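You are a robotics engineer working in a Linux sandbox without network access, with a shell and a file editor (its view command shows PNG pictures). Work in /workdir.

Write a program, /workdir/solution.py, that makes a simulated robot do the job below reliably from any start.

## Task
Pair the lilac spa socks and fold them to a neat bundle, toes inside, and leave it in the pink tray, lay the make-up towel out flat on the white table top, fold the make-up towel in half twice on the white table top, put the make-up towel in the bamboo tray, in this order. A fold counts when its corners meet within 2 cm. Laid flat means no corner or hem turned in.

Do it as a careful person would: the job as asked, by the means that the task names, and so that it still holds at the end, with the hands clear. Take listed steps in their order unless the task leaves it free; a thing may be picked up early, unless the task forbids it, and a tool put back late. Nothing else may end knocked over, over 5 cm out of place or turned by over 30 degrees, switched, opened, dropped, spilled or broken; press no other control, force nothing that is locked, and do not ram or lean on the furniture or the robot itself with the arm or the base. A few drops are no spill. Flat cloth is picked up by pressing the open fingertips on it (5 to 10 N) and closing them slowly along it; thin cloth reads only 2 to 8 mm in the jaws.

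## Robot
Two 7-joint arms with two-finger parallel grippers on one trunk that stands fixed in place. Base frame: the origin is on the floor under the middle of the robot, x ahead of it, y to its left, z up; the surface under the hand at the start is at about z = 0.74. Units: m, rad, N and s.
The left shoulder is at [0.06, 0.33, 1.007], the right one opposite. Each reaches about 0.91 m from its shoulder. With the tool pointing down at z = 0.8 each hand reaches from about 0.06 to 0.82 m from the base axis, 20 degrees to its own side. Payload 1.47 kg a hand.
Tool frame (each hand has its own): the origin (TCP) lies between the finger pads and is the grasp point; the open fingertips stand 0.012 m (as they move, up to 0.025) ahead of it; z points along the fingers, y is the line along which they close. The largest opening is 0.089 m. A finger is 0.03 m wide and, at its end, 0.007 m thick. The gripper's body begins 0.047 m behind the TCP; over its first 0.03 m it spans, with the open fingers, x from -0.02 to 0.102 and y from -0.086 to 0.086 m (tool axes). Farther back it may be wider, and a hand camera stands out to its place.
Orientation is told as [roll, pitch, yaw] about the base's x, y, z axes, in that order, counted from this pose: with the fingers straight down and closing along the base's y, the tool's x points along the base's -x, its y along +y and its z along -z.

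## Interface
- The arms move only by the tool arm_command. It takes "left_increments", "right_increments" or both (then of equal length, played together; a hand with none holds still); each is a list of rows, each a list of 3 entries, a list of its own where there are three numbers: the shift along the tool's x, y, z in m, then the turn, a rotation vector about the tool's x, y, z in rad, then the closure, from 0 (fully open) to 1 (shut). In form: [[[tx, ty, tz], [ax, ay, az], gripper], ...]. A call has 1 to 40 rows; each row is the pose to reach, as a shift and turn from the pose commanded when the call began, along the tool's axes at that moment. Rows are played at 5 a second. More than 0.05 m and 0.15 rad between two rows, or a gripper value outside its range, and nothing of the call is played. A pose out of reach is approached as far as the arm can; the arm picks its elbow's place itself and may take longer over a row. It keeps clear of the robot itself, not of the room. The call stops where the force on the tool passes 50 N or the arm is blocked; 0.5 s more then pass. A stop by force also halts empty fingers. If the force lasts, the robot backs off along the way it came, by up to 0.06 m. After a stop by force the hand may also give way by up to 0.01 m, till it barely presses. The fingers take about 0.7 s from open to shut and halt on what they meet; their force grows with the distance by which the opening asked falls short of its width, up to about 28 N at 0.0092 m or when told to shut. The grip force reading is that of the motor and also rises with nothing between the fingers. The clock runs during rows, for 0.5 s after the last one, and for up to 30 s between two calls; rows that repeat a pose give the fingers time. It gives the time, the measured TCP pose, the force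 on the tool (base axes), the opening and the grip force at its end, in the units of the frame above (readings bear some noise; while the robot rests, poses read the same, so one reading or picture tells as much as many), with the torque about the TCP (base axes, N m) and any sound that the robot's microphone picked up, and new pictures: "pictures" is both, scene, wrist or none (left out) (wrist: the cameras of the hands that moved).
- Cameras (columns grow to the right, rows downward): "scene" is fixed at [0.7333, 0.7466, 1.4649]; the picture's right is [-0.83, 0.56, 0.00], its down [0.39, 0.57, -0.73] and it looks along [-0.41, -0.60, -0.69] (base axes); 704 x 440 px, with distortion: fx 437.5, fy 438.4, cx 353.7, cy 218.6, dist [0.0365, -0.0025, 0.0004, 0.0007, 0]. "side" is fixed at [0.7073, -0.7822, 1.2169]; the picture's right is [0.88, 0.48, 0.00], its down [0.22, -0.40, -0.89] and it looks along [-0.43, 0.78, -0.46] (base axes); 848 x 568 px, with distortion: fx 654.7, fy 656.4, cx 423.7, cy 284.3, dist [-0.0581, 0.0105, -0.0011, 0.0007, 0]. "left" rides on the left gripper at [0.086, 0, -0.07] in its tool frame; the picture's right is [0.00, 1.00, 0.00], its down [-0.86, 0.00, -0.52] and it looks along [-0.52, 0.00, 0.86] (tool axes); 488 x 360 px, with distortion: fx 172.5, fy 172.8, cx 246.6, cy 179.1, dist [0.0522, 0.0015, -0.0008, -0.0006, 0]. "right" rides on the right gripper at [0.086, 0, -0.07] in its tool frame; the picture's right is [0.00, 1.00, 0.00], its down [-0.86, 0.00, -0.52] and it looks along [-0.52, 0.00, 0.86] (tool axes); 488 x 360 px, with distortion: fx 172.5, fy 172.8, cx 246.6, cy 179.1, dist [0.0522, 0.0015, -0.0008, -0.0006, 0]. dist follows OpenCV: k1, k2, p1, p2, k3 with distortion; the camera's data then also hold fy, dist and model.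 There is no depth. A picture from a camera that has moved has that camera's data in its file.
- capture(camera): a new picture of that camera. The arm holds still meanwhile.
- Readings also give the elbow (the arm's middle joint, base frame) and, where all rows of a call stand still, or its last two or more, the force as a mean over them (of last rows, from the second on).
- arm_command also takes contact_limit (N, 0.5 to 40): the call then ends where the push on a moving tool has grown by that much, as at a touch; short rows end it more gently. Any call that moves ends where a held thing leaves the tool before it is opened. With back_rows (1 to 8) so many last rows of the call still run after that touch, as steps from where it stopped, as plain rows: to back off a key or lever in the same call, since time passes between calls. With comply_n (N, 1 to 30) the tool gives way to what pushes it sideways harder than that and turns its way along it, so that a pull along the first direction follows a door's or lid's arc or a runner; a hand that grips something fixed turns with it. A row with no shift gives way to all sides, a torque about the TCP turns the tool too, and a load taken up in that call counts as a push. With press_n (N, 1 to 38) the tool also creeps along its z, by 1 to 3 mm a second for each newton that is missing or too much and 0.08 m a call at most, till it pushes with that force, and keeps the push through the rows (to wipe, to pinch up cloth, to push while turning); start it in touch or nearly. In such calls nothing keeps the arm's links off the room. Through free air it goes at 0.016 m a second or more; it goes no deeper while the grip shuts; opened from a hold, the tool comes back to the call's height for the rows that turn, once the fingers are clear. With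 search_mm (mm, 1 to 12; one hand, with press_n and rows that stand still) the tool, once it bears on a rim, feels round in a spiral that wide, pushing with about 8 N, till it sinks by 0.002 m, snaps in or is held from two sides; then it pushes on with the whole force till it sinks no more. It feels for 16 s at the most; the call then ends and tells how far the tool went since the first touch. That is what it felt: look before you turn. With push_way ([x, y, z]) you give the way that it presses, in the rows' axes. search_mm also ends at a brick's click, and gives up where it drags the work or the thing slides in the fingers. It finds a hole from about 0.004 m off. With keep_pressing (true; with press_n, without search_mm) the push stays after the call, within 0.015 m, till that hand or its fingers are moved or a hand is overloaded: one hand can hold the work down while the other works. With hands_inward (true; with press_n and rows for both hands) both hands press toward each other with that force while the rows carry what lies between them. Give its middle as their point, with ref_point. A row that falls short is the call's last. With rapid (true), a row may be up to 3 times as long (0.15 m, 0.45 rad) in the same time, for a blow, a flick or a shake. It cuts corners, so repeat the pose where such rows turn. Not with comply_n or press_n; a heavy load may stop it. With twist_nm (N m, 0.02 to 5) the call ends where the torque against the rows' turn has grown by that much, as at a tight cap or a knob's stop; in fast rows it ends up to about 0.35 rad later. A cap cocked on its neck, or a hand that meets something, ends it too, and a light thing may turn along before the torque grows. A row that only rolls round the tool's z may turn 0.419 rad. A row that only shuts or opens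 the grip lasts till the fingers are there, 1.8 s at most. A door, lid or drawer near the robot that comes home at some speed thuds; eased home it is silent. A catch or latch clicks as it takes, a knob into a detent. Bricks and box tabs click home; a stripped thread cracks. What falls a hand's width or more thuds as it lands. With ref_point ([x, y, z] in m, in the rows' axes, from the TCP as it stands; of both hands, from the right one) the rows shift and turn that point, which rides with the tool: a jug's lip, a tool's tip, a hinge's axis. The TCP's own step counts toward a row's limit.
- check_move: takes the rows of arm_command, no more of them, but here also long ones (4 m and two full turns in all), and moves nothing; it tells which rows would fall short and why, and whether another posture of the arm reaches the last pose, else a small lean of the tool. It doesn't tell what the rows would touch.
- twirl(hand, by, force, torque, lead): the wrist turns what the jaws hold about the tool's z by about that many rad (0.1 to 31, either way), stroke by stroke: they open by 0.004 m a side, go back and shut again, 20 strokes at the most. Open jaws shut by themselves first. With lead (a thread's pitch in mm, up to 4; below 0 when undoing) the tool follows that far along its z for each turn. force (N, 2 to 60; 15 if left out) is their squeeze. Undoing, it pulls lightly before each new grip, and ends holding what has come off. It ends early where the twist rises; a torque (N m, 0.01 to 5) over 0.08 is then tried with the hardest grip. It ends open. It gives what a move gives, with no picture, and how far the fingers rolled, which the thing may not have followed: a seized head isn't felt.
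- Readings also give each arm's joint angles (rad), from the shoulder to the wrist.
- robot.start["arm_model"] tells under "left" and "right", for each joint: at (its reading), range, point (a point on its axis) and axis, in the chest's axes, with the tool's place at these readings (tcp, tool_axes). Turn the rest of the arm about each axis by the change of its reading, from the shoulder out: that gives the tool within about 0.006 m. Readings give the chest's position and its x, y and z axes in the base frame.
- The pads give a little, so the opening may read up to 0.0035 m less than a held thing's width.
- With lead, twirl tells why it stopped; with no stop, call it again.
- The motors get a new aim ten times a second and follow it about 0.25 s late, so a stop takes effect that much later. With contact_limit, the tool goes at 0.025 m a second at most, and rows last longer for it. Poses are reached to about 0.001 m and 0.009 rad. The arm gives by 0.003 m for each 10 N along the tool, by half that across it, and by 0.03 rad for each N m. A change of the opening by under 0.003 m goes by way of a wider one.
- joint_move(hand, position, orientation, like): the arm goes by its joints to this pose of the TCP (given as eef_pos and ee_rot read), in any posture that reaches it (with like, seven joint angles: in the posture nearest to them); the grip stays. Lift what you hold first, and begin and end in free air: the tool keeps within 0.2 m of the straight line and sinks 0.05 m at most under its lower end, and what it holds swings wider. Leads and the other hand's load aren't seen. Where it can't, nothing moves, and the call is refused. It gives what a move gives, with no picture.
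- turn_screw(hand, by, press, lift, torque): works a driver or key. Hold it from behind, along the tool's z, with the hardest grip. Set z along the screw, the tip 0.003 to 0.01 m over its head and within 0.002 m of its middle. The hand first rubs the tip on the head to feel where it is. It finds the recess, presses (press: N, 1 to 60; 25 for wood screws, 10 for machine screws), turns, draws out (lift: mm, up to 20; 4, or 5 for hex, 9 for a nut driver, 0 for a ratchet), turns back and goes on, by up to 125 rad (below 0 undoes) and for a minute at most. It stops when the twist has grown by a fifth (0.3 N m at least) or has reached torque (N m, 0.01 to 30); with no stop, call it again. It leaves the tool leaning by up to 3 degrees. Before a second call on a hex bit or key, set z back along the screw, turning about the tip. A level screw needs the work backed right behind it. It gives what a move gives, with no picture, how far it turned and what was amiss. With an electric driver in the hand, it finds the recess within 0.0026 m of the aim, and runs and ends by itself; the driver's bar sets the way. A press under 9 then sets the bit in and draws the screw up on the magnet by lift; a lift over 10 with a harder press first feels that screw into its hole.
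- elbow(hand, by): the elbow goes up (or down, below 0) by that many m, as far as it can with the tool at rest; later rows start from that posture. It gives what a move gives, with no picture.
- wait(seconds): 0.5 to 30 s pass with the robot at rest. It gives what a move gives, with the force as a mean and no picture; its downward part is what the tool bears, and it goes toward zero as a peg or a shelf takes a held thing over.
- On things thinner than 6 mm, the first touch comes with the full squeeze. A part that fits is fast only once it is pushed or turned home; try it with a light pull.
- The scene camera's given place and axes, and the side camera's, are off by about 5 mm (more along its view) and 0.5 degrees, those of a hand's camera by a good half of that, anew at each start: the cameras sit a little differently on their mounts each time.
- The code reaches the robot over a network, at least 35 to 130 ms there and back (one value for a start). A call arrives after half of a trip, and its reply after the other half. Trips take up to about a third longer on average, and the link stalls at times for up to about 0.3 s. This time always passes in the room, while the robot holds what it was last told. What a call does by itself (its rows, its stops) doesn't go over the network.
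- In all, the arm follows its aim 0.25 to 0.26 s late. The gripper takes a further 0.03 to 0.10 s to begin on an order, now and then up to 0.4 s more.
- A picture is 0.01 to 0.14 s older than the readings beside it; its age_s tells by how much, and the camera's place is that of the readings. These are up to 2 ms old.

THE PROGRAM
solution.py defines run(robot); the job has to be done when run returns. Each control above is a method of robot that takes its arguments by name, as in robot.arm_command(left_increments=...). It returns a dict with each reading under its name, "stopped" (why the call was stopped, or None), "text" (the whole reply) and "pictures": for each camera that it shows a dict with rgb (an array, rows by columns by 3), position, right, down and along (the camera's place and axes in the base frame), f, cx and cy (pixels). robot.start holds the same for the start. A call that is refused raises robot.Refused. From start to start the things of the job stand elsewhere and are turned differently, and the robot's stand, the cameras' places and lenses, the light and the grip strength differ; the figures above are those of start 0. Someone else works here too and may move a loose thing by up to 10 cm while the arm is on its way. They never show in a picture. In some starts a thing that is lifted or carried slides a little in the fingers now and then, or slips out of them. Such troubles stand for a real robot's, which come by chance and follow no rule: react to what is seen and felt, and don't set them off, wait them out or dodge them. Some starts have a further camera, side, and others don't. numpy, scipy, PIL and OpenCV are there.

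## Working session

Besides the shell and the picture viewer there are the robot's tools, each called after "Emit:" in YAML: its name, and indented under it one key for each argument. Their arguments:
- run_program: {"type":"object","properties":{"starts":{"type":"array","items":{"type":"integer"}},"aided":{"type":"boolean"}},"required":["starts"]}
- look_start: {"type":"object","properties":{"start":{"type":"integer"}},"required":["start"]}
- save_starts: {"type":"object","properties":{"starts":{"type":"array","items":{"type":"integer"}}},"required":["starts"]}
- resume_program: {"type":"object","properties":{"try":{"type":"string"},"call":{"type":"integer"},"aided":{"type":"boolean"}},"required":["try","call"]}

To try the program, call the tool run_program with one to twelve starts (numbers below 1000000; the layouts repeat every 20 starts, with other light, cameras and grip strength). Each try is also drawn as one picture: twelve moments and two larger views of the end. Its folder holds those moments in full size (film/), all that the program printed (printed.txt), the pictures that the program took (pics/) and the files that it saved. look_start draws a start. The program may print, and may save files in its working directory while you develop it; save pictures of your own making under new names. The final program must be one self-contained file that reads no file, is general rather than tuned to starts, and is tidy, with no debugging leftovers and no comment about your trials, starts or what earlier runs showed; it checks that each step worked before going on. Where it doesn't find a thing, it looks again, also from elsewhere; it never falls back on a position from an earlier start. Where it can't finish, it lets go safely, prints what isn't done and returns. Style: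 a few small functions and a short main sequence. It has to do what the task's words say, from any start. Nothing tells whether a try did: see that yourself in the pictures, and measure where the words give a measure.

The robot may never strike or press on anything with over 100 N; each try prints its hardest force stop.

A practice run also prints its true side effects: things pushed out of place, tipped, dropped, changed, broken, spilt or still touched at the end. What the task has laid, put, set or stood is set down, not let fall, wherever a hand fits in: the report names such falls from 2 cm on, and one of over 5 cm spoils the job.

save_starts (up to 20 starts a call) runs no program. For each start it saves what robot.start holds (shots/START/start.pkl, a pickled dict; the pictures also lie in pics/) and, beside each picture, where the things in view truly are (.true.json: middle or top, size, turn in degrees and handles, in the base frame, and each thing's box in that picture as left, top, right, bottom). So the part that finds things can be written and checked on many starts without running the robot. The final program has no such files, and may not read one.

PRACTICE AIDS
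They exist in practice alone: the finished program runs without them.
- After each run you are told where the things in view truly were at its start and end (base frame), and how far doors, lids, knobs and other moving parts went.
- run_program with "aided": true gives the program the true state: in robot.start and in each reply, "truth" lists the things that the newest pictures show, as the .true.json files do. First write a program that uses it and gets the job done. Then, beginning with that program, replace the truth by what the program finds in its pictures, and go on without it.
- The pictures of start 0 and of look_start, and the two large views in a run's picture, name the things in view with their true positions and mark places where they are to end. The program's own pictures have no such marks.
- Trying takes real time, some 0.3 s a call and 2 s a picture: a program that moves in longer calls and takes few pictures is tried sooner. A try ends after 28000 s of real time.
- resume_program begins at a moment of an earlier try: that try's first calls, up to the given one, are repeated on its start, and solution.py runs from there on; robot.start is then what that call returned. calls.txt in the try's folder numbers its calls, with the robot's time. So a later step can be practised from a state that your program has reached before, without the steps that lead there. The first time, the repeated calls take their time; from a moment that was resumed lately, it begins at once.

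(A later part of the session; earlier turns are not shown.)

View /workdir/dev/a.png

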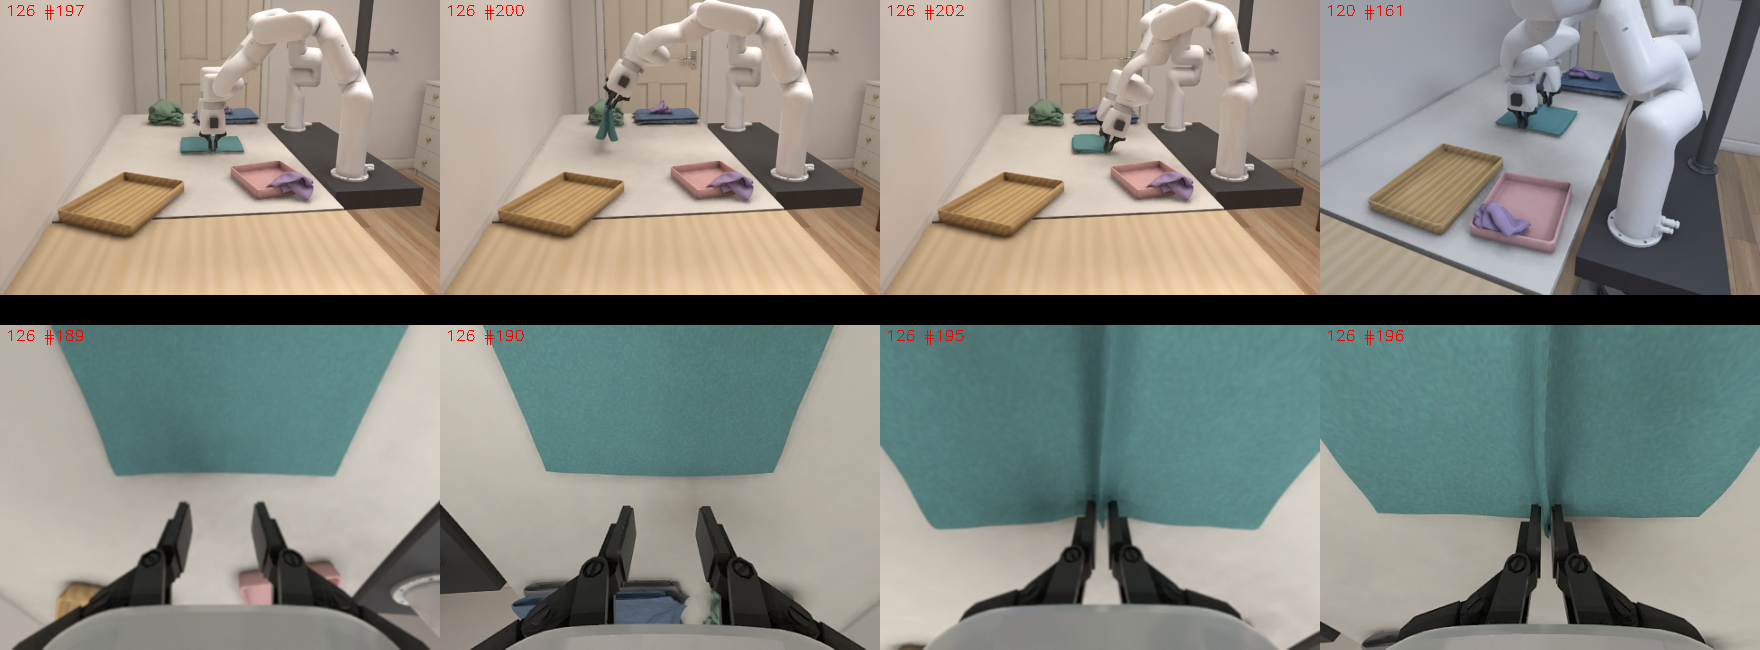

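```bash
cd /workdir; ls; ls src dev; wc -l src/*; cat dev/mk.sh
```

```text
__pycache__
dev
old
pics
runs
shots
solution.py
src
start0
dev:
a.png
b.png
cp.py
crop.py
dbg.py
e1.py
e2.py
e3.py
e4.py
e5.py
e6.py
e7.py
ed.py
fin.py
full.py
grips.py
kin.py
lg.py
lib.py
lib0.py
lk.py
lk2.py
looks.py
m0.png
m12.png
m18.png
m6.png
mix.py
mk.sh
mock.py
mont.py
pm.py
runpics.py
sel.py
socks.py
sum.sh
t_cal.py
t_fit.py
t_flat.py
t_hem.py
t_ik.py
t_mock.py
t_plan.py
t_q6.py
t_reach.py
t_sock.py
t_sock2.py
t_sock3.py
t_tray.py
tops.py
tow.py
vis.py
xc.py

src:
a_head.py
b_geo.py
c_see.py
d_sock_see.py
e_arms.py
f_cloth.py
g_socks.py
h_towel.py
i_main.py
   31 src/a_head.py
   54 src/b_geo.py
  242 src/c_see.py
  117 src/d_sock_see.py
  125 src/e_arms.py
  317 src/f_cloth.py
  176 src/g_socks.py
  147 src/h_towel.py
   10 src/i_main.py
 1219 total
cd /workdir; cat src/*.py dev/dbg.py dev/$1.py > solution.py; python -m pyflakes solution.py 2>/dev/null | head; python -c "import ast;ast.parse(open('solution.py').read())"; date
```

```bash
cd /workdir; cat src/a_head.py src/b_geo.py src/c_see.py
```

```text
"""Pairs, folds and stows the spa socks, then spreads, folds and stows the make-up towel."""
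import itertools
import math
import re

import cv2
import numpy as np
from scipy import ndimage, optimize, spatial
from scipy.spatial.transform import Rotation

HANDS = ("left", "right")
OTHER = {"left": "right", "right": "left"}
SIGN = {"left": 1, "right": -1}
SHOULDER = {"left": np.array([0.06, 0.33]), "right": np.array([0.06, -0.33])}
SHOULDER_Z = 1.007
DOWN = np.diag([-1.0, 1.0, -1.0])
X, Y = np.eye(2)
TABLE = 0.74
OPEN = 0.089
FINGERTIP = 0.025

TOWEL = np.array([0.45, 0.29])
TRAYS = {"pink": (0.215, 0.195), "wood": (0.305, 0.225)}
TRAY_RIM, TRAY_FLOOR = 0.035, 0.006
ROUNDS = 12


class Mishap(Exception):
    """A step didn't go as planned, so the cloth has to be let go of and looked at afresh."""


# ---------------------------------------------------------------- geometry

def unit(v):
    return np.asarray(v, float) / max(np.linalg.norm(v), 1e-9)


def way(angle):
    return np.array([math.cos(angle), math.sin(angle)])


def heading(v):
    return math.atan2(v[1], v[0])


def across(v):
    """The vector turned a quarter turn to its left."""
    return np.array([-v[1], v[0]])


def turned(points, angle):
    return np.asarray(points) @ np.array([way(angle), across(way(angle))])


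def wrap(angle):
    return (angle + math.pi) % math.tau - math.pi


def gap(a, b):
    return float(np.linalg.norm(np.asarray(a) - b))


def at(point, height):
    """The place that high above a table point."""
    return np.array([point[0], point[1], TABLE + height])


def hand_axes(yaw, lean=(0.0, 0.0)):
    """Tool axes with the fingers down at that yaw, then leant so that they point towards lean (rad)."""
    tip = Rotation.from_rotvec([lean[1], -lean[0], 0.0])
    return (tip * Rotation.from_euler("z", yaw)).as_matrix() @ DOWN


def box(length, width):
    """Corners of a rectangle round the origin, with its length along x."""
    return np.array([(1, 1), (-1, 1), (-1, -1), (1, -1)]) * (length / 2, width / 2)


def rim_points(polygon, step=0.002):
    """Evenly spaced points round a polygon."""
    closed = np.vstack([polygon, polygon[:1]])
    run = np.r_[0, np.cumsum(np.linalg.norm(np.diff(closed, axis=0), axis=1))]
    return np.column_stack([np.interp(np.arange(0, run[-1], step), run, column) for column in closed.T])


# ---------------------------------------------------------------- seeing

CELL = 0.002
ORIGIN = np.array([0.10, -0.80])
GRID = ORIGIN + CELL * np.dstack(np.mgrid[:470, :850])
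# Hue (degrees), its tolerance and the least strength, in log(R/G) and log(B/G) against the white table.
COLOURS = {"sock": (66, 24, 0.14), "towel": (173, 15, 0.2), "pink": (6, 22, 0.12), "wood": (-62, 25, 0.18),
           "any": (0, 181, 0.16)}


def project(pic, points):
    """Pixel columns and rows of base-frame points; far outside the picture for what is behind it."""
    v = points - pic["position"]
    depth = np.maximum(v @ pic["along"], 1e-3)
    x, y = v @ pic["right"] / depth, v @ pic["down"] / depth
    k1, k2, p1, p2, k3 = pic.get("dist", np.zeros(5))
    r2 = np.minimum(x * x + y * y, 4.0)
    gain = 1 + r2 * (k1 + r2 * (k2 + r2 * k3))
    u = pic["f"] * (x * gain + 2 * p1 * x * y + p2 * (r2 + 2 * x * x)) + pic["cx"]
    w = pic.get("fy", pic["f"]) * (y * gain + p1 * (r2 + 2 * y * y) + 2 * p2 * x * y) + pic["cy"]
    return np.float32(np.where(r2 < 4.0, u, -99)), np.float32(w)


def gripper_pixels(rgb):
    """What the hand's own body and black fingers hide in its camera's picture."""
    rgb = cv2.GaussianBlur(rgb, (0, 0), 1.2).astype(int)
    rows = rgb.shape[0]
    black = (rgb.max(2) < 70) & (np.ptp(rgb, axis=2) < 8 + 0.15 * rgb.max(2))
    black[:int(0.52 * rows)] = False
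    black[int(0.885 * rows):] = True
    labels, _ = ndimage.label(ndimage.binary_opening(black, iterations=2))
    return ndimage.binary_dilation(labels == labels[-4, rgb.shape[1] // 2], iterations=4)


class View:
    """A hand camera's picture, read off at a two-dimensional array of places."""

    def __init__(self, pic, places):
        rgb = cv2.GaussianBlur(pic["rgb"].astype("f4"), (0, 0), 0.6)
        clear = ~gripper_pixels(pic["rgb"])
        chroma = np.log((rgb[..., [0, 2]] + 4) / (rgb[..., [1]] + 4))
        white = clear & (rgb.min(2) > 60) & (rgb.max(2) < 250) & (np.abs(chroma - [0.06, -0.06]).max(2) < 0.14)
        chroma -= np.median(chroma[white], 0) if white.sum() > 200 else [0.06, -0.06]
        layers = np.dstack([chroma, rgb.mean(2), clear]).astype("f4")
        red, blue, self.light, clear = cv2.split(cv2.remap(layers, *project(pic, places), cv2.INTER_LINEAR))
        self.seen = clear > 0.99
        self.hue, self.strength = np.degrees(np.arctan2(blue, red)), np.hypot(red, blue)

    def shows(self, colour):
        hue, tolerance, strength = COLOURS[colour]
        return self.seen & (np.abs((self.hue - hue + 180) % 360 - 180) < tolerance) & (self.strength > strength)


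class Table:
    """Pictures laid onto level planes over the table, as maps of square cells."""

    def __init__(self, pics, heights=(0.004,)):
        self.views = [View(pic, np.dstack([GRID, np.full(GRID.shape[:2], TABLE + height)]))
                      for pic in pics for height in heights]
        self.seen = np.any([view.seen for view in self.views], 0)

    def mask(self, colour):
        """Where all views that show the place agree on that colour."""
        agreed = np.all([view.shows(colour) | ~view.seen for view in self.views], 0)
        return ndimage.binary_opening(agreed & self.seen, np.ones((2, 2)))

    def cloth(self, colour):
        """The parts of the table that cloth of this colour covers."""
        parts = blobs(self.mask(colour) & (GRID[..., 0] < 0.9), 0.002)
        return ndimage.binary_fill_holes(np.any(parts, 0)) if parts else np.zeros_like(self.seen)

    def taken(self, but):
        """Where the table isn't bare, apart from the cloth that is about to be moved."""
        dark = np.any([view.seen & (view.light < 0.45 * np.median(view.light[view.seen])) for view in self.views], 0)
        things = (self.mask("any") & (clearance(but) > 0.006)) | (dark & (clearance(but) > 0.03))
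        return ndimage.binary_opening(things, iterations=3) | ~self.seen

    def line_contrast(self, points, normals):
        """How strongly a thin shadow, as under the edge of an upper layer, follows these points."""
        contrasts = []
        for view in self.views:
            shade = np.log(view.light + 1)
            ridges = np.maximum(cv2.GaussianBlur(shade, (0, 0), 2.5) - shade, 0)
            seen = sample(clearance(~view.seen), points) > 0.02
            across_line = [sample(ridges, points + offset * normals) for offset in np.arange(-0.012, 0.013, 0.002)]
            contrasts += [np.median(np.max(across_line, 0)[seen])] if seen.sum() > 10 else []
        return np.mean(contrasts) if contrasts else 0.0


def cells(points):
    """Map rows and columns of table points."""
    return (np.asarray(points)[..., :2] - ORIGIN) / CELL


def sample(image, points):
    """Values of a map at table points."""
    return ndimage.map_coordinates(image.astype("f4"), cells(np.atleast_2d(points)).T, order=1, mode="nearest")


def paint(*polygons):
    """A map that is true inside the polygons."""
    image = np.zeros(GRID.shape[:2], np.uint8)
    for polygon in polygons:
        cv2.fillPoly(image, [np.round(cells(polygon)[:, ::-1] * 16).astype(np.int32)], 1, shift=4)
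    return image > 0


def area(mask):
    return mask.sum() * CELL ** 2


def clearance(mask):
    """A map of the distance to the nearest true cell."""
    return cv2.distanceTransform((~mask).astype(np.uint8), cv2.DIST_L2, 5) * CELL


def blobs(mask, least):
    """Connected parts of a map with at least that area, the largest first."""
    count, labels, stats, _ = cv2.connectedComponentsWithStats(mask.astype(np.uint8))
    order = 1 + np.argsort(-stats[1:count, cv2.CC_STAT_AREA])
    return [labels == i for i in order if stats[i, cv2.CC_STAT_AREA] * CELL ** 2 >= least]


def outline(mask):
    """Evenly spaced table points round the largest part of a map."""
    contours, _ = cv2.findContours(mask.astype(np.uint8), cv2.RETR_EXTERNAL, cv2.CHAIN_APPROX_NONE)
    points = ORIGIN + CELL * max(contours, key=cv2.contourArea)[:, 0, ::-1]
    return rim_points(ndimage.gaussian_filter1d(points, 1.0, axis=0, mode="wrap"), CELL)


def covering(values, polygon, coarse):
    """For every coarse-th cell, the mean of a map under the polygon when its origin is laid there."""
    small = cv2.blur(values.astype("f4"), (coarse, coarse))[::coarse, ::coarse]
    corners = polygon[:, ::-1] / (coarse * CELL)
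    half = int(np.abs(corners).max()) + 2
    stamp = np.zeros((2 * half + 1, 2 * half + 1), "f4")
    cv2.fillPoly(stamp, [np.round((corners + half) * 16).astype(np.int32)], 1, shift=4)
    return cv2.filter2D(small, -1, stamp / stamp.sum(), borderType=cv2.BORDER_REPLICATE)


def free_spot(taken, polygon, wanted):
    """How well the polygon can keep clear of things near the wanted place (lower is better), and where."""
    points = GRID[::3, ::3]
    cost = covering(cv2.GaussianBlur(taken.astype("f4"), (0, 0), 8), polygon, 3)
    cost += (((points - wanted) * [1.5, 0.5]) ** 2).sum(2)
    return cost.min(), points[np.unravel_index(cost.argmin(), cost.shape)]


class Corner:
    """A corner of an outline: its point, the way into the cloth, its angle and how much of its point is missing."""

    def __init__(self, rim, index):
        sides = [rim.take(index + way_round * np.arange(6, 22), 0, mode="wrap") for way_round in (1, -1)]
        starts = [side.mean(0) for side in sides]
        ways = [unit(side[8:].mean(0) - side[:8].mean(0)) for side in sides]
        steps = np.linalg.lstsq(np.column_stack([ways[0], -ways[1]]), starts[1] - starts[0], rcond=None)[0]
        self.point, self.inward = rim[index], unit(ways[0] + ways[1])
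        self.angle = math.degrees(math.acos(np.clip(ways[0] @ ways[1], -1, 1)))
        self.missing = np.linalg.norm(rim - starts[0] - steps[0] * ways[0], axis=1).min()
        self.flaw = abs(self.angle - 90) / 15 + self.missing / 0.008


def corners(mask):
    """The corners that stand out of the largest part of a map."""
    rim = outline(mask)
    before, after = np.roll(rim, 15, 0) - rim, np.roll(rim, -15, 0) - rim
    cosine = (before * after).sum(1) / np.linalg.norm(before, axis=1) / np.linalg.norm(after, axis=1)
    peaks = np.nonzero((cosine == ndimage.maximum_filter1d(cosine, 25, mode="wrap")) & (cosine > -0.7))[0]
    found = [Corner(rim, index) for index in peaks]
    return [corner for corner in found if sample(mask, corner.point + 0.012 * corner.inward)[0] > 0.5]


class Patch:
    """The smallest rectangle round the largest part of a map; its long axis points to the given side."""

    def __init__(self, mask, side=Y):
        self.rim = outline(mask)
        centre, size, degrees = cv2.minAreaRect(self.rim.astype("f4"))
        self.centre, self.length, self.width = np.array(centre), max(size), min(size)
        self.axis = way(math.radians(degrees + 90 * (size[1] > size[0])))
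        self.axis *= 1 if self.axis @ side >= 0 else -1
        self.filled = area(mask) / (self.length * self.width)

    def farthest(self, outward):
        """The point of the outline that lies farthest that way."""
        return self.rim[np.argmax(self.rim @ outward)]

    def measures(self, length, width, less, more):
        """Whether the cloth fills a rectangle of that size, give or take so much."""
        excess = np.array([self.length - length, self.width - width])
        return self.filled > 0.86 and np.all(excess > -less) and np.all(excess < more)


def edge_of(mask, middle, outward, width=0.03):
    """Where the cloth ends on a strip that runs outward from a point within it."""
    offsets = GRID[mask] - middle
    along = (offsets @ outward)[np.abs(offsets @ across(outward)) < width / 2]
    if not len(along):
        raise Mishap("the cloth isn't where it was expected")
    return middle + (along.max() + CELL / 2) * outward


def limb_end(mask, outward):
    """The middle of the end of a strip that points about that way, and the way in which it truly points."""
    points = GRID[mask]
    back = (points @ outward).max() - points @ outward
    near, far = (points[np.abs(back - distance) < 0.012].mean(0) for distance in (0.04, 0.1))
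    return edge_of(mask, near, unit(near - far)), unit(near - far)


def find_tray(pic, colour, last=None):
    """Middle and long axis of the tray of that colour in a picture, or None. Those of the last sighting stand unless
    the picture shows them to be wrong."""
    table = Table([pic], (TRAY_RIM - 0.003, 0.012))
    mask = table.mask(colour)
    hidden = np.any([view.shows("sock") | view.shows("towel") | ~view.seen for view in table.views], 0)
    hidden = ndimage.binary_dilation(hidden, iterations=3)
    in_line = (mask & ~hidden).sum(0) * CELL > 0.42
    if in_line.any():
        hidden[:, max(in_line.argmax() - 8, 0):] = True     # the wooden table next door
    evidence = np.where(hidden, 0.0, 2.0 * mask - 1)
    length, width = TRAYS[colour]
    if last:
        bare = (evidence < 0) & paint(last[0] + turned(box(length - 0.02, width - 0.02), heading(last[1])))
        dbg("BARE", round(area(bare), 4))
        if area(bare) < 0.003:
            return last

    def best_at(angle, coarse):
        inside, around = (covering(evidence, turned(box(length + rim, width + rim), angle), coarse)
                          * (length + rim) * (width + rim) for rim in (0, 0.04))
        score = (2 * inside - around) / (length * width)
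        index = np.unravel_index(score.argmax(), score.shape)
        return score[index], angle, GRID[::coarse, ::coarse][index]

    def best_of(angles, coarse):
        return max((best_at(angle, coarse) for angle in angles), key=lambda fit: fit[0])

    rough = best_of(np.radians(np.arange(0, 180, 6)), 4)[1]
    score, angle, centre = best_of(rough + np.radians(np.arange(-4.5, 5, 1.5)), 2)
    dbg("TRAY", colour, round(float(score), 2), centre.round(3), round(math.degrees(angle)))
    return (centre, way(angle)) if score > 0.3 and not (last and gap(centre, last[0]) > 0.13) else last
```

```bash
cd /workdir; cat src/e_arms.py src/f_cloth.py
```

```text
# ---------------------------------------------------------------- moving

class Pose:
    """Where a hand is to be: the place of its shut fingertips, its yaw (counted on without wrapping), its lean and
    its opening. None keeps what it has."""

    def __init__(self, place=None, yaw=None, lean=None, opening=None):
        self.parts = place, yaw, lean, opening

    def after(self, before):
        """This pose as one vector, filled in from the one before."""
        kept = before[:3], before[3], before[4:6], before[6]
        return np.hstack([old if new is None else new for old, new in zip(kept, self.parts)])


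def in_reach(hand, state):
    """The state with a lean that keeps the wrist bent near the shoulder and the arm long enough far from it."""
    state = state.copy()
    out, lean = unit(state[:2] - SHOULDER[hand]), state[4:6]
    most = (0.1 + 2.5 * (state[2] - TABLE) + 1.5 * max(gap(state[:2], SHOULDER[hand]) - 0.45, 0)
            + 0.6 * abs(lean @ across(out)))
    lean -= max(lean @ out - most, 0) * out
    while lean @ out < 1.1:
        along = hand_axes(0.0, lean)[:, 2]
        wrist = state[:3] - 0.275 * along - 0.076 * unit([*out, 0] - (out @ along[:2]) * along)
        if gap(wrist, [*SHOULDER[hand], SHOULDER_Z]) < 0.637:
            break
        lean += 0.02 * out
    return state


def overreach(hand, point):
    """By how much a table point is too far away for upright fingers."""
    return max(gap(point, SHOULDER[hand]) - 0.69, 0.0)


def middle_yaw(hand, point):
    """The yaw at which the wrist is in the middle of its range over a point."""
    return heading(point[:2] - SHOULDER[hand]) + SIGN[hand] * math.pi


class Arms:
    """The robot's controls in base-frame terms."""

    def __init__(self, robot):
        self.robot, self.reply, self.doubted = robot, robot.start, False
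        self.opening = {hand: self.width(hand) * (self.width(hand) > 0.02) for hand in HANDS}
        self.yaw = {hand: middle_yaw(hand, self.place(hand)) + SIGN[hand] * self.joints(hand)[6] for hand in HANDS}

    def axes(self, hand):
        return Rotation.from_euler("xyz", self.reply[hand + "_ee_rot"]).as_matrix() @ DOWN

    def place(self, hand):
        return self.reply[hand + "_eef_pos"] + FINGERTIP * self.axes(hand)[:, 2]

    def joints(self, hand):
        return self.reply[hand + "_joint angles"]

    def width(self, hand):
        return self.reply[hand + "_width"]

    def holds(self, hand):
        return self.opening[hand] < 0.002 and self.width(hand) > 0.001

    def state(self, hand):
        axes = self.axes(hand)
        lean = unit(axes[:2, 2]) * math.acos(np.clip(-axes[2, 2], -1, 1))
        level = hand_axes(0.0, -lean) @ DOWN @ axes
        self.yaw[hand] += wrap(heading(-level[:2, 0]) - self.yaw[hand])
        return np.hstack([self.place(hand), self.yaw[hand], lean, self.opening[hand]])

    def row(self, hand, state):
        now, then = self.axes(hand), hand_axes(state[3], state[4:6])
        shift = state[:3] - FINGERTIP * then[:, 2] - self.reply[hand + "_eef_pos"]
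        return [(now.T @ shift).tolist(), Rotation.from_matrix(now.T @ then).as_rotvec().tolist(),
                float(np.clip(1 - state[6] / OPEN, 0, 1))]

    def tracks(self, paths, speed):
        """Row by row states along the hands' paths, which are passed in step."""
        tracks = {hand: [self.state(hand)] for hand in paths}
        for poses in zip(*paths.values()):
            ends = {hand: (tracks[hand][-1], in_reach(hand, pose.after(tracks[hand][-1])))
                    for hand, pose in zip(paths, poses)}
            count = max(max(gap(a[:3], b[:3]) / (speed / 5), (abs(b[3] - a[3]) + gap(a[4:6], b[4:6])) / 0.135, 1)
                        for a, b in ends.values())
            for hand, (a, b) in ends.items():
                tracks[hand] += list(np.linspace(a, b, math.ceil(count) + 1)[1:])
        return {hand: np.array(track[1:]) for hand, track in tracks.items()}

    def move(self, paths, speed=0.21, **options):
        """Follows a list of poses for each hand named, to their end or to the touch that was asked for."""
        tracks = self.tracks(paths, speed)
        while all(len(track) for track in tracks.values()):
            count = min(40, *(1 + np.sum(np.cumsum(np.abs(np.diff(track[:, 3:6], axis=0)).sum(1)) < 2.7)
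                              for track in tracks.values()))
            holding = [hand for hand, track in tracks.items() if self.holds(hand) and track[:count, 6].max() < 0.002]
            self.reply = self.robot.arm_command(**options, **{
                hand + "_increments": [self.row(hand, state) for state in track[:count]]
                for hand, track in tracks.items()})
            stop = self.reply["stopped"] or ("out of reach" if "out of reach" in self.reply["text"] else "")
            stop = stop if all(self.holds(hand) for hand in holding) else "the cloth slipped from the fingers"
            if "as was asked" in stop:
                return
            if stop and "left the tool" not in stop:
                self.opening = {hand: self.width(hand) * (self.width(hand) > 0.02) for hand in HANDS}
                raise Mishap(stop)
            count = int(re.search(r"row (\d+)", stop)[1]) if stop else count
            for hand, track in tracks.items():
                self.yaw[hand], self.opening[hand] = track[count - 1, [3, 6]]
            tracks = self.tracks({hand: [Pose(*np.split(state, [3, 4, 6])) for state in track[count:]]
                                  for hand, track in tracks.items()}, 0.24)

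    def unwind(self, hand):
        """Brings an empty arm whose elbow or wrist has swung round back to its usual posture."""
        joints = self.joints(hand)
        if abs(joints[2]) > 0.45 or abs(joints[4]) > 2.4 or joints[5] < 0:
            place = at((0.43, 0.25 * SIGN[hand]), 0.44)
            self.reply = self.robot.joint_move(hand=hand, position=place.tolist(), orientation=[0, 0, math.pi],
                                               like=[0.2, -0.3, 0, 1.8, 0, 1.6, 0.2])
            self.yaw[hand] = SIGN[hand] * math.pi

    def picture(self, camera):
        return self.robot.capture(camera=camera)["pictures"][camera]


# ---------------------------------------------------------------- handling cloth

def survey(arms, y=-0.03):
    """Looks at the table from above with both hands."""
    paths = {hand: [Pose(at((0.43, y + 0.17 * SIGN[hand]), 0.415), SIGN[hand] * math.pi, 0.3 * X, OPEN)]
             for hand in HANDS}
    arms.move(paths)
    for hand in HANDS:
        arms.unwind(hand)
    arms.move(paths)
    return Table([arms.picture(hand) for hand in HANDS])


def find_cloth(arms, colour):
    """The table and the cloth of that colour on it, looked for from up to three places."""
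    for y in (-0.03, 0.22, -0.28):
        table = survey(arms, y)
        mask = table.cloth(colour)
        if mask.any():
            return table, mask
    raise Mishap(f"no {colour} is to be seen")


def parked(hand):
    return Pose(at((0.38, 0.39 * SIGN[hand]), 0.4), SIGN[hand] * math.pi, (0, 0), OPEN)


class Nip:
    """A pinch at the edge of cloth that is at most so thick: one fingertip holds it down at some depth, and the other
    sweeps the edge up to it. The wrist keeps room for the turn that is to follow on the way to the goal, and the
    camera keeps off the crowded side."""

    def __init__(self, hand, edge, inward, depth=0.034, thick=0.001, turn=0.0, goal=None, crowded=(0, 0)):
        self.hand, self.inward, self.depth, self.thick = hand, inward, depth, thick
        self.point, self.opening, self.rise = edge + depth * inward, depth + 0.012, 0.35 * thick
        middles = middle_yaw(hand, edge), middle_yaw(hand, edge if goal is None else goal) - turn
        yaws = [yaw for yaw in heading(inward) + math.pi * np.arange(-3.5, 4) if way(yaw) @ crowded >= 0]
        self.yaw = min(yaws, key=lambda yaw: max(abs(yaw - middle) for middle in middles))
        needed = in_reach(hand, np.r_[at(self.point, 0), 0, 0, 0, 0])[4:6]
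        share = unit(needed) @ across(inward)
        self.tilt = across(inward) * np.linalg.norm(needed) * share / max(share ** 2, 0.25)

    def pose(self, inner, opening):
        """The pose with the inner fingertip at that place and the outer one lower by the cloth's thickness."""
        lean = min(self.rise / (opening + 0.007), 2.2 * self.rise / self.opening, 0.55)
        along = hand_axes(0.0, lean * self.inward + self.tilt)[:, 2]
        closing = np.r_[math.cos(lean) * self.inward, math.sin(lean)]
        place = inner - opening / 2 * closing + 0.013 * (opening / OPEN) ** 2.5 * along
        return Pose(place, self.yaw, lean * self.inward + self.tilt, opening)

    def above(self, height):
        return self.pose(at(self.point, self.thick + height + 0.015 * np.linalg.norm(self.tilt)), self.opening)

    def closing(self, pressed):
        """The poses that shut the fingers, from the place at which they press on the cloth and feel its thickness."""
        inner = at(self.point, 0) + pressed - self.pose(at(self.point, 0), self.opening).parts[0]
        felt = inner[2] - TABLE - 0.015 * np.linalg.norm(self.tilt)
        dbg("THICK", round(felt, 4), self.thick, self.tilt.round(2))
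        self.rise = np.clip(felt - 0.0005, self.rise, self.thick)
        return [self.pose(inner, opening) for opening in [*np.linspace(self.opening, 0, 8), 0]]


class Pleat(Nip):
    """A pinch within flat cloth: both fingertips slide alike, so that the ridge rises right over the point."""

    def __init__(self, hand, point, square, opening):
        super().__init__(hand, point - (opening / 2 - 0.012) * square, square, opening - 0.012, 0.0)

    def pose(self, inner, opening):
        return super().pose(inner - np.r_[(self.opening - opening) / 2 * self.inward, 0], opening)


def press(arms, hands, force=6):
    """Sinks the open fingertips until they bear on what lies under them."""
    for _ in range(6):
        arms.move({hand: [Pose()] * 4 for hand in hands}, press_n=force)
        if all(arms.reply[hand + "_force"][2] > 0.6 * force for hand in hands):
            return
    raise Mishap("the fingers found nothing to press on")


def lift_check(arms, hands):
    arms.move({hand: [Pose(arms.place(hand) + [0, 0, 0.012]), Pose()] for hand in hands})
    if not all(arms.holds(hand) for hand in hands):
        raise Mishap("the fingers caught no cloth")


def check_unmoved(arms, nips, colour, mask):
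    """Compares what the hovering hands see round their pinches with the map that these were planned on. A fresh map
    that shows the same as the one that was doubted last is trusted."""
    if (arms.doubted ^ mask).sum() < 0.06 * mask.sum():
        return
    for nip in nips:
        close = Table([arms.picture(nip.hand)], (0.003 + nip.thick / 2,))
        distance = np.linalg.norm(GRID - nip.point, axis=2)
        differs = (close.mask(colour) ^ mask) & close.seen & (distance < (0.13 if nip.thick else 0.26))
        dbg("UNMOVED", nip.hand, round(float((clearance(~differs) - 0.02 * distance - 0.3 * nip.thick).max()), 4))
        if (clearance(~differs) > 0.008 + 0.02 * distance + 0.3 * nip.thick).sum() > 10:
            arms.doubted = mask
            raise Mishap(f"the {colour} has been moved")


def take(arms, nips, colour, mask):
    """Pinches up the cloth with one hand or both; a hand that is idle gets out of the way."""
    hands = [nip.hand for nip in nips]
    arms.move({**{hand: [parked(hand)] for hand in HANDS if not arms.holds(hand)},
               **{nip.hand: [nip.above(0.11)] for nip in nips}})
    check_unmoved(arms, nips, colour, mask)
    arms.move({nip.hand: [nip.above(0.007), Pose()] for nip in nips}, 0.15)
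    press(arms, hands)
    arms.move({nip.hand: nip.closing(arms.place(nip.hand)) for nip in nips}, press_n=6)
    lift_check(arms, hands)
    shots(arms, hands)


def let_go(arms, away):
    """Opens the hands named and draws each off along its vector, which strokes the edge flat, and then upward."""
    arms.move({hand: [Pose(opening=max(arms.opening[hand], arms.width(hand) + 0.026)), Pose(),
                      Pose(arms.place(hand) + [*shift, 0.01]), Pose(arms.place(hand) + [*shift, 0.12])]
               for hand, shift in away.items()}, 0.13)


def put_down(arms):
    """After a mishap: draws the empty or lower hand back, then sets down on the table whatever is still held."""
    for hand in sorted(HANDS, key=lambda hand: (arms.holds(hand), arms.place(hand)[2])):
        place = arms.place(hand)
        try:
            if arms.holds(hand) and not arms.holds(OTHER[hand]) and place[2] > TABLE + 0.05:
                spot = np.clip(place[:2], (0.42, -0.15), (0.6, 0.08))
                arms.move({hand: [Pose([*spot, place[2]])]})
                arms.move({hand: [Pose(at(spot, 0.07), middle_yaw(hand, spot), (0, 0))]})
                arms.move({hand: [Pose(at(spot, 0.015))]}, contact_limit=3)
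            let_go(arms, {hand: (0.02 if arms.place(hand)[2] < TABLE + 0.1 else 0.12) * SIGN[hand] * Y})
            arms.unwind(hand)
            arms.move({hand: [parked(hand)]})
        except (Mishap, arms.robot.Refused):
            continue


def fold(arms, nips, creases, goals, colour, mask, under):
    """Turns pinched edges over their crease points and lays them at their goals, on cloth that thick."""
    take(arms, nips, colour, mask)
    paths, ways = {}, {}
    for nip, crease, goal in zip(nips, creases, goals):
        reach, onward = gap(nip.point, crease), unit(goal - crease)
        end, yaw = goal - nip.depth * onward, nip.yaw + wrap(heading(onward) - heading(nip.inward))
        ways[nip.hand] = (nip.depth + 0.005) * onward
        paths[nip.hand] = [Pose(at(nip.point + 0.24 * reach * nip.inward, 0.54 * reach)),
                           Pose(at(crease, 0.95 * reach + under / 2), (nip.yaw + yaw) / 2, (0, 0)),
                           Pose(at(end - 0.4 * reach * onward, under + 0.6 * reach), yaw, -0.3 * onward),
                           Pose(at(end - 0.06 * reach * onward, under + 0.2 * reach), yaw, -0.45 * onward),
                           Pose(at(end, under + 0.008))]
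    arms.move({hand: path[:3] for hand, path in paths.items()}, 0.12)
    shots(arms, paths)
    arms.move({hand: path[3:] for hand, path in paths.items()}, 0.1)
    shots(arms, paths)
    let_go(arms, ways)


def drape(arms, ends, trailing, hang, under=0.0, run_up=0.08, lean=0.3, yaws={}):
    """Lays cloth that hangs so far from the hands, by drawing it to their end points while it trails behind."""
    arms.move({hand: [Pose(at(end + (hang + run_up) * trailing, hang + 0.06 - 0.3 * (run_up - 0.08)), None, lean * trailing), Pose(), Pose()]
               for hand, end in ends.items()}, 0.17)
    shots(arms, [])
    arms.move({hand: [Pose(at(end + (hang - 0.03) * trailing, hang - 0.03), None, lean * trailing),
                      Pose(at(end + 0.03 * trailing, under + 0.025), None, 0.67 * lean * trailing),
                      Pose(at(end, under + 0.01), yaws.get(hand))] for hand, end in ends.items()}, 0.14)
    shots(arms, [])


def stretch(arms, y, most):
    """Draws the hands apart until the cloth between them is taut; gives their places for a little slack."""
    arms.move({hand: [Pose([*arms.place(hand)[:1], y + SIGN[hand] * most / 2, arms.place(hand)[2]])]
               for hand in HANDS}, 0.03, contact_limit=1.8)
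    half = gap(arms.place("left"), arms.place("right")) / 2 - 0.006
    dbg("SPAN", 2 * half + 0.012)
    return {hand: SIGN[hand] * half * Y for hand in HANDS}


def locate_tray(arms, colour):
    """Middle and long axis of a tray, looked for with the left hand from up to three places."""
    for spot in ((0.48, 0.36), (0.52, 0.5), (0.45, 0.2)):
        arms.move({"left": [Pose(at(spot, 0.4), math.pi / 2, (0.15, 0), OPEN)], "right": [parked("right")]})
        tray = find_tray(arms.picture("left"), colour)
        if tray:
            return tray
    raise Mishap(f"the {colour} tray isn't to be seen")


def half_turn(old, new):
    """The least turn that brings one axis into line with another."""
    return wrap(2 * (heading(new) - heading(old))) / 2


def stow(arms, colour, tray, mask, inward, thick, depth=0.068):
    """Grips all layers of folded cloth from one side and sets it down in a tray. Gives its outline there, or None
    if it doesn't lie inside."""
    pack, (centre, axis) = Patch(mask), locate_tray(arms, tray)
    turn = half_turn(pack.axis, axis)
    nip = Nip("left", edge_of(mask, pack.centre, -inward, 0.06), inward, depth, thick, turn, centre)
    hang = gap(nip.point, edge_of(mask, pack.centre, inward, 0.06))
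    take(arms, [nip], colour, mask)
    height = 0.06 + 1.3 * hang
    arms.move({"left": [Pose(at(nip.point + 0.3 * hang * inward, height), None, 0.3 * inward),
                        Pose(at(centre, height), nip.yaw + turn, (0, 0))]}, 0.13)
    centre, axis = find_tray(arms.picture("left"), tray, (centre, axis))
    shots(arms, [])
    turn += half_turn(turned(pack.axis, turn), axis)
    end, inward = centre + turned(nip.point - pack.centre, turn), turned(inward, turn)
    arms.move({"left": [Pose(at(end + (hang - 0.02) * inward, height), nip.yaw + turn, 0.3 * inward),
                        Pose(at(end + (hang - 0.02) * inward, hang + 0.02)),
                        Pose(at(end, TRAY_FLOOR + 0.01 + thick / 2), None, 0.25 * inward)]}, 0.08)
    shots(arms, ["left"])
    arms.move({"left": [Pose(at(end - 0.015 * inward, TRAY_FLOOR + 0.012 + thick / 2), opening=0.04)]})
    let_go(arms, {"left": 0 * inward})
    out = unit(centre - SHOULDER["left"])
    arms.move({"left": [Pose(at(centre - 0.08 * out, 0.3), middle_yaw("left", centre), 0.45 * out, OPEN)]})
    mask = Table([arms.picture("left")], (TRAY_FLOOR + 0.01,)).cloth(colour)
    beside = mask & ~paint(centre + turned(box(*TRAYS[tray]), heading(axis)))
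    dbg("TRAY", tray, "end", centre.round(3), round(area(beside), 4), mask.any() and [round(v, 3) for v in (Patch(mask).length, Patch(mask).width, Patch(mask).filled, pack.length, pack.width, pack.filled)])
    return Patch(mask) if mask.any() and area(beside) < 0.0005 else None


# ---------------------------------------------------------------- finding the ends of crumpled cloth in the air

HANG = np.array([0.46, -0.03])
HANG_HEIGHT = 0.71


def hanging(hand):
    return Pose(at(HANG, HANG_HEIGHT), middle_yaw(hand, HANG), 1.3 * unit(HANG - SHOULDER[hand]))


def passing(hand, length):
    """A pose halfway up, near enough to the other hand's for cloth of that length."""
    return Pose(at(HANG + min(0.13, 0.4 * length) * SIGN[hand] * Y, 0.41), SIGN[hand] * 3.2,
                0.9 * unit(HANG - SHOULDER[hand]))


def watching(hand, x=0.0, height=0.41):
    """A pose beside the hanging cloth, with the camera below the fingers and looking level."""
    return Pose(at(HANG + (x, 0.2 * SIGN[hand]), height), SIGN[hand] * 1.5 * math.pi, -1.1 * SIGN[hand] * Y, OPEN)


def lowest_tip(pics, colour, depth):
    """The lowest place of the hanging cloth: the bottom of the space that has its colour in all pictures."""
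    space = at(HANG, 0) + np.moveaxis(np.mgrid[-0.17:0.15:0.004, -depth:depth:0.004, 0.06:0.68:0.004], 0, -1)
    hull = np.all([View(pic, space.reshape(-1, *space.shape[2:])).shows(colour) for pic in pics], 0)
    labels, count = ndimage.label(hull.reshape(space.shape[:3]))
    points = space[labels == 1 + np.bincount(labels.ravel())[1:].argmax()] if count else space[:0, 0, 0]
    if len(points) < 60:
        raise Mishap(f"no {colour} hangs from the hand")
    bottom = points[:, 2].min()
    return np.r_[points[points[:, 2] < bottom + 0.02, :2].mean(0), bottom]


def catch_tip(arms, hand, colour):
    """Grips the lowest tip of what hangs from the other hand; gives the length that hangs."""
    forward = np.array([0, -SIGN[hand], 0])
    for _ in range(3):
        arms.move({hand: [watching(hand)]})
        height = lowest_tip([arms.picture(hand)], colour, 0.004)[2] - TABLE
        pics = []
        for x in (-0.13, 0.09):
            arms.move({hand: [watching(hand, x, height + 0.05), Pose(), Pose()]})
            pics.append(arms.picture(hand))
        tip = lowest_tip(pics, colour, 0.15)
        dbg("TIP", tip.round(3), round(TABLE + HANG_HEIGHT - tip[2], 3))
        aim = tip + [0, 0, 0.009] + 0.028 * forward
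        arms.move({hand: [Pose(aim - 0.1 * forward, None, 1.25 * forward[:2])]})
        arms.move({hand: [Pose(aim), Pose(), Pose(opening=0)]}, 0.12)
        if arms.holds(hand):
            return TABLE + HANG_HEIGHT - tip[2]
        arms.move({hand: [Pose(opening=OPEN), Pose(aim - 0.12 * forward)]})
    raise Mishap(f"the hanging {colour} wasn't caught")


def pick_up_heap(arms, mask, taken, in_middle):
    """Hangs crumpled cloth from one hand, gripped near its rim or in its middle; gives that hand."""
    clear = clearance(taken)
    tips = [tip for tip in corners(mask) if sample(clear, tip.point)[0] > 0.05 and tip.point[0] > 0.29]
    if in_middle or not tips:
        depth = clearance(~mask) * (GRID[..., 0] > 0.27)
        spot, inward = GRID[np.unravel_index(depth.argmax(), depth.shape)], across(Patch(mask).axis)
    else:
        tip = min(tips, key=lambda tip: tip.angle)
        spot, inward = tip.point + 0.03 * tip.inward, tip.inward
    hand = "left" if spot[1] > 0 else "right"
    yaw = Nip(hand, spot, inward).yaw
    arms.move({hand: [Pose(at(spot, 0.2), yaw, (0, 0), 0.06), Pose(at(spot, 0.06))],
               OTHER[hand]: [parked(OTHER[hand]), Pose()]})
    arms.move({hand: [Pose(at(spot, 0.008))]}, contact_limit=5)
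    press(arms, [hand])
    arms.move({hand: [Pose(opening=opening) for opening in (0.045, 0.03, 0.015, 0)]}, press_n=6)
    lift_check(arms, [hand])
    arms.move({hand: [Pose(at(spot + 0.2 * (HANG - spot), 0.3)), hanging(hand)],
               OTHER[hand]: [Pose(), watching(OTHER[hand])]})
    return hand


def hold_by_ends(arms, upper, colour, full_length, y):
    """Passes hanging cloth from hand to hand by its lowest tip until the hands hold its two farthest ends."""
    length = catch_tip(arms, OTHER[upper], colour)
    for _ in range(3):
        arms.move({hand: [passing(hand, length)] for hand in HANDS})
        arms.move({upper: [Pose(opening=OPEN), Pose(at(HANG + 0.23 * SIGN[upper] * Y, 0.41))]})
        arms.move({OTHER[upper]: [hanging(OTHER[upper])], upper: [watching(upper)]})
        length, upper = catch_tip(arms, upper, colour), OTHER[upper]
        if length > full_length - 0.035:
            break
    lower = OTHER[upper]
    arms.move({upper: [passing(upper, length)], lower: [Pose(at(HANG + 0.14 * SIGN[lower] * Y, 0.33))]})
    arms.move({hand: [Pose(at((0.5, y + SIGN[hand] * (length / 2 - 0.035)), 0.38), SIGN[hand] * 1.5 * math.pi,
                           -0.3 * SIGN[hand] * Y)] for hand in HANDS})
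    return stretch(arms, y, length + 0.06)
```

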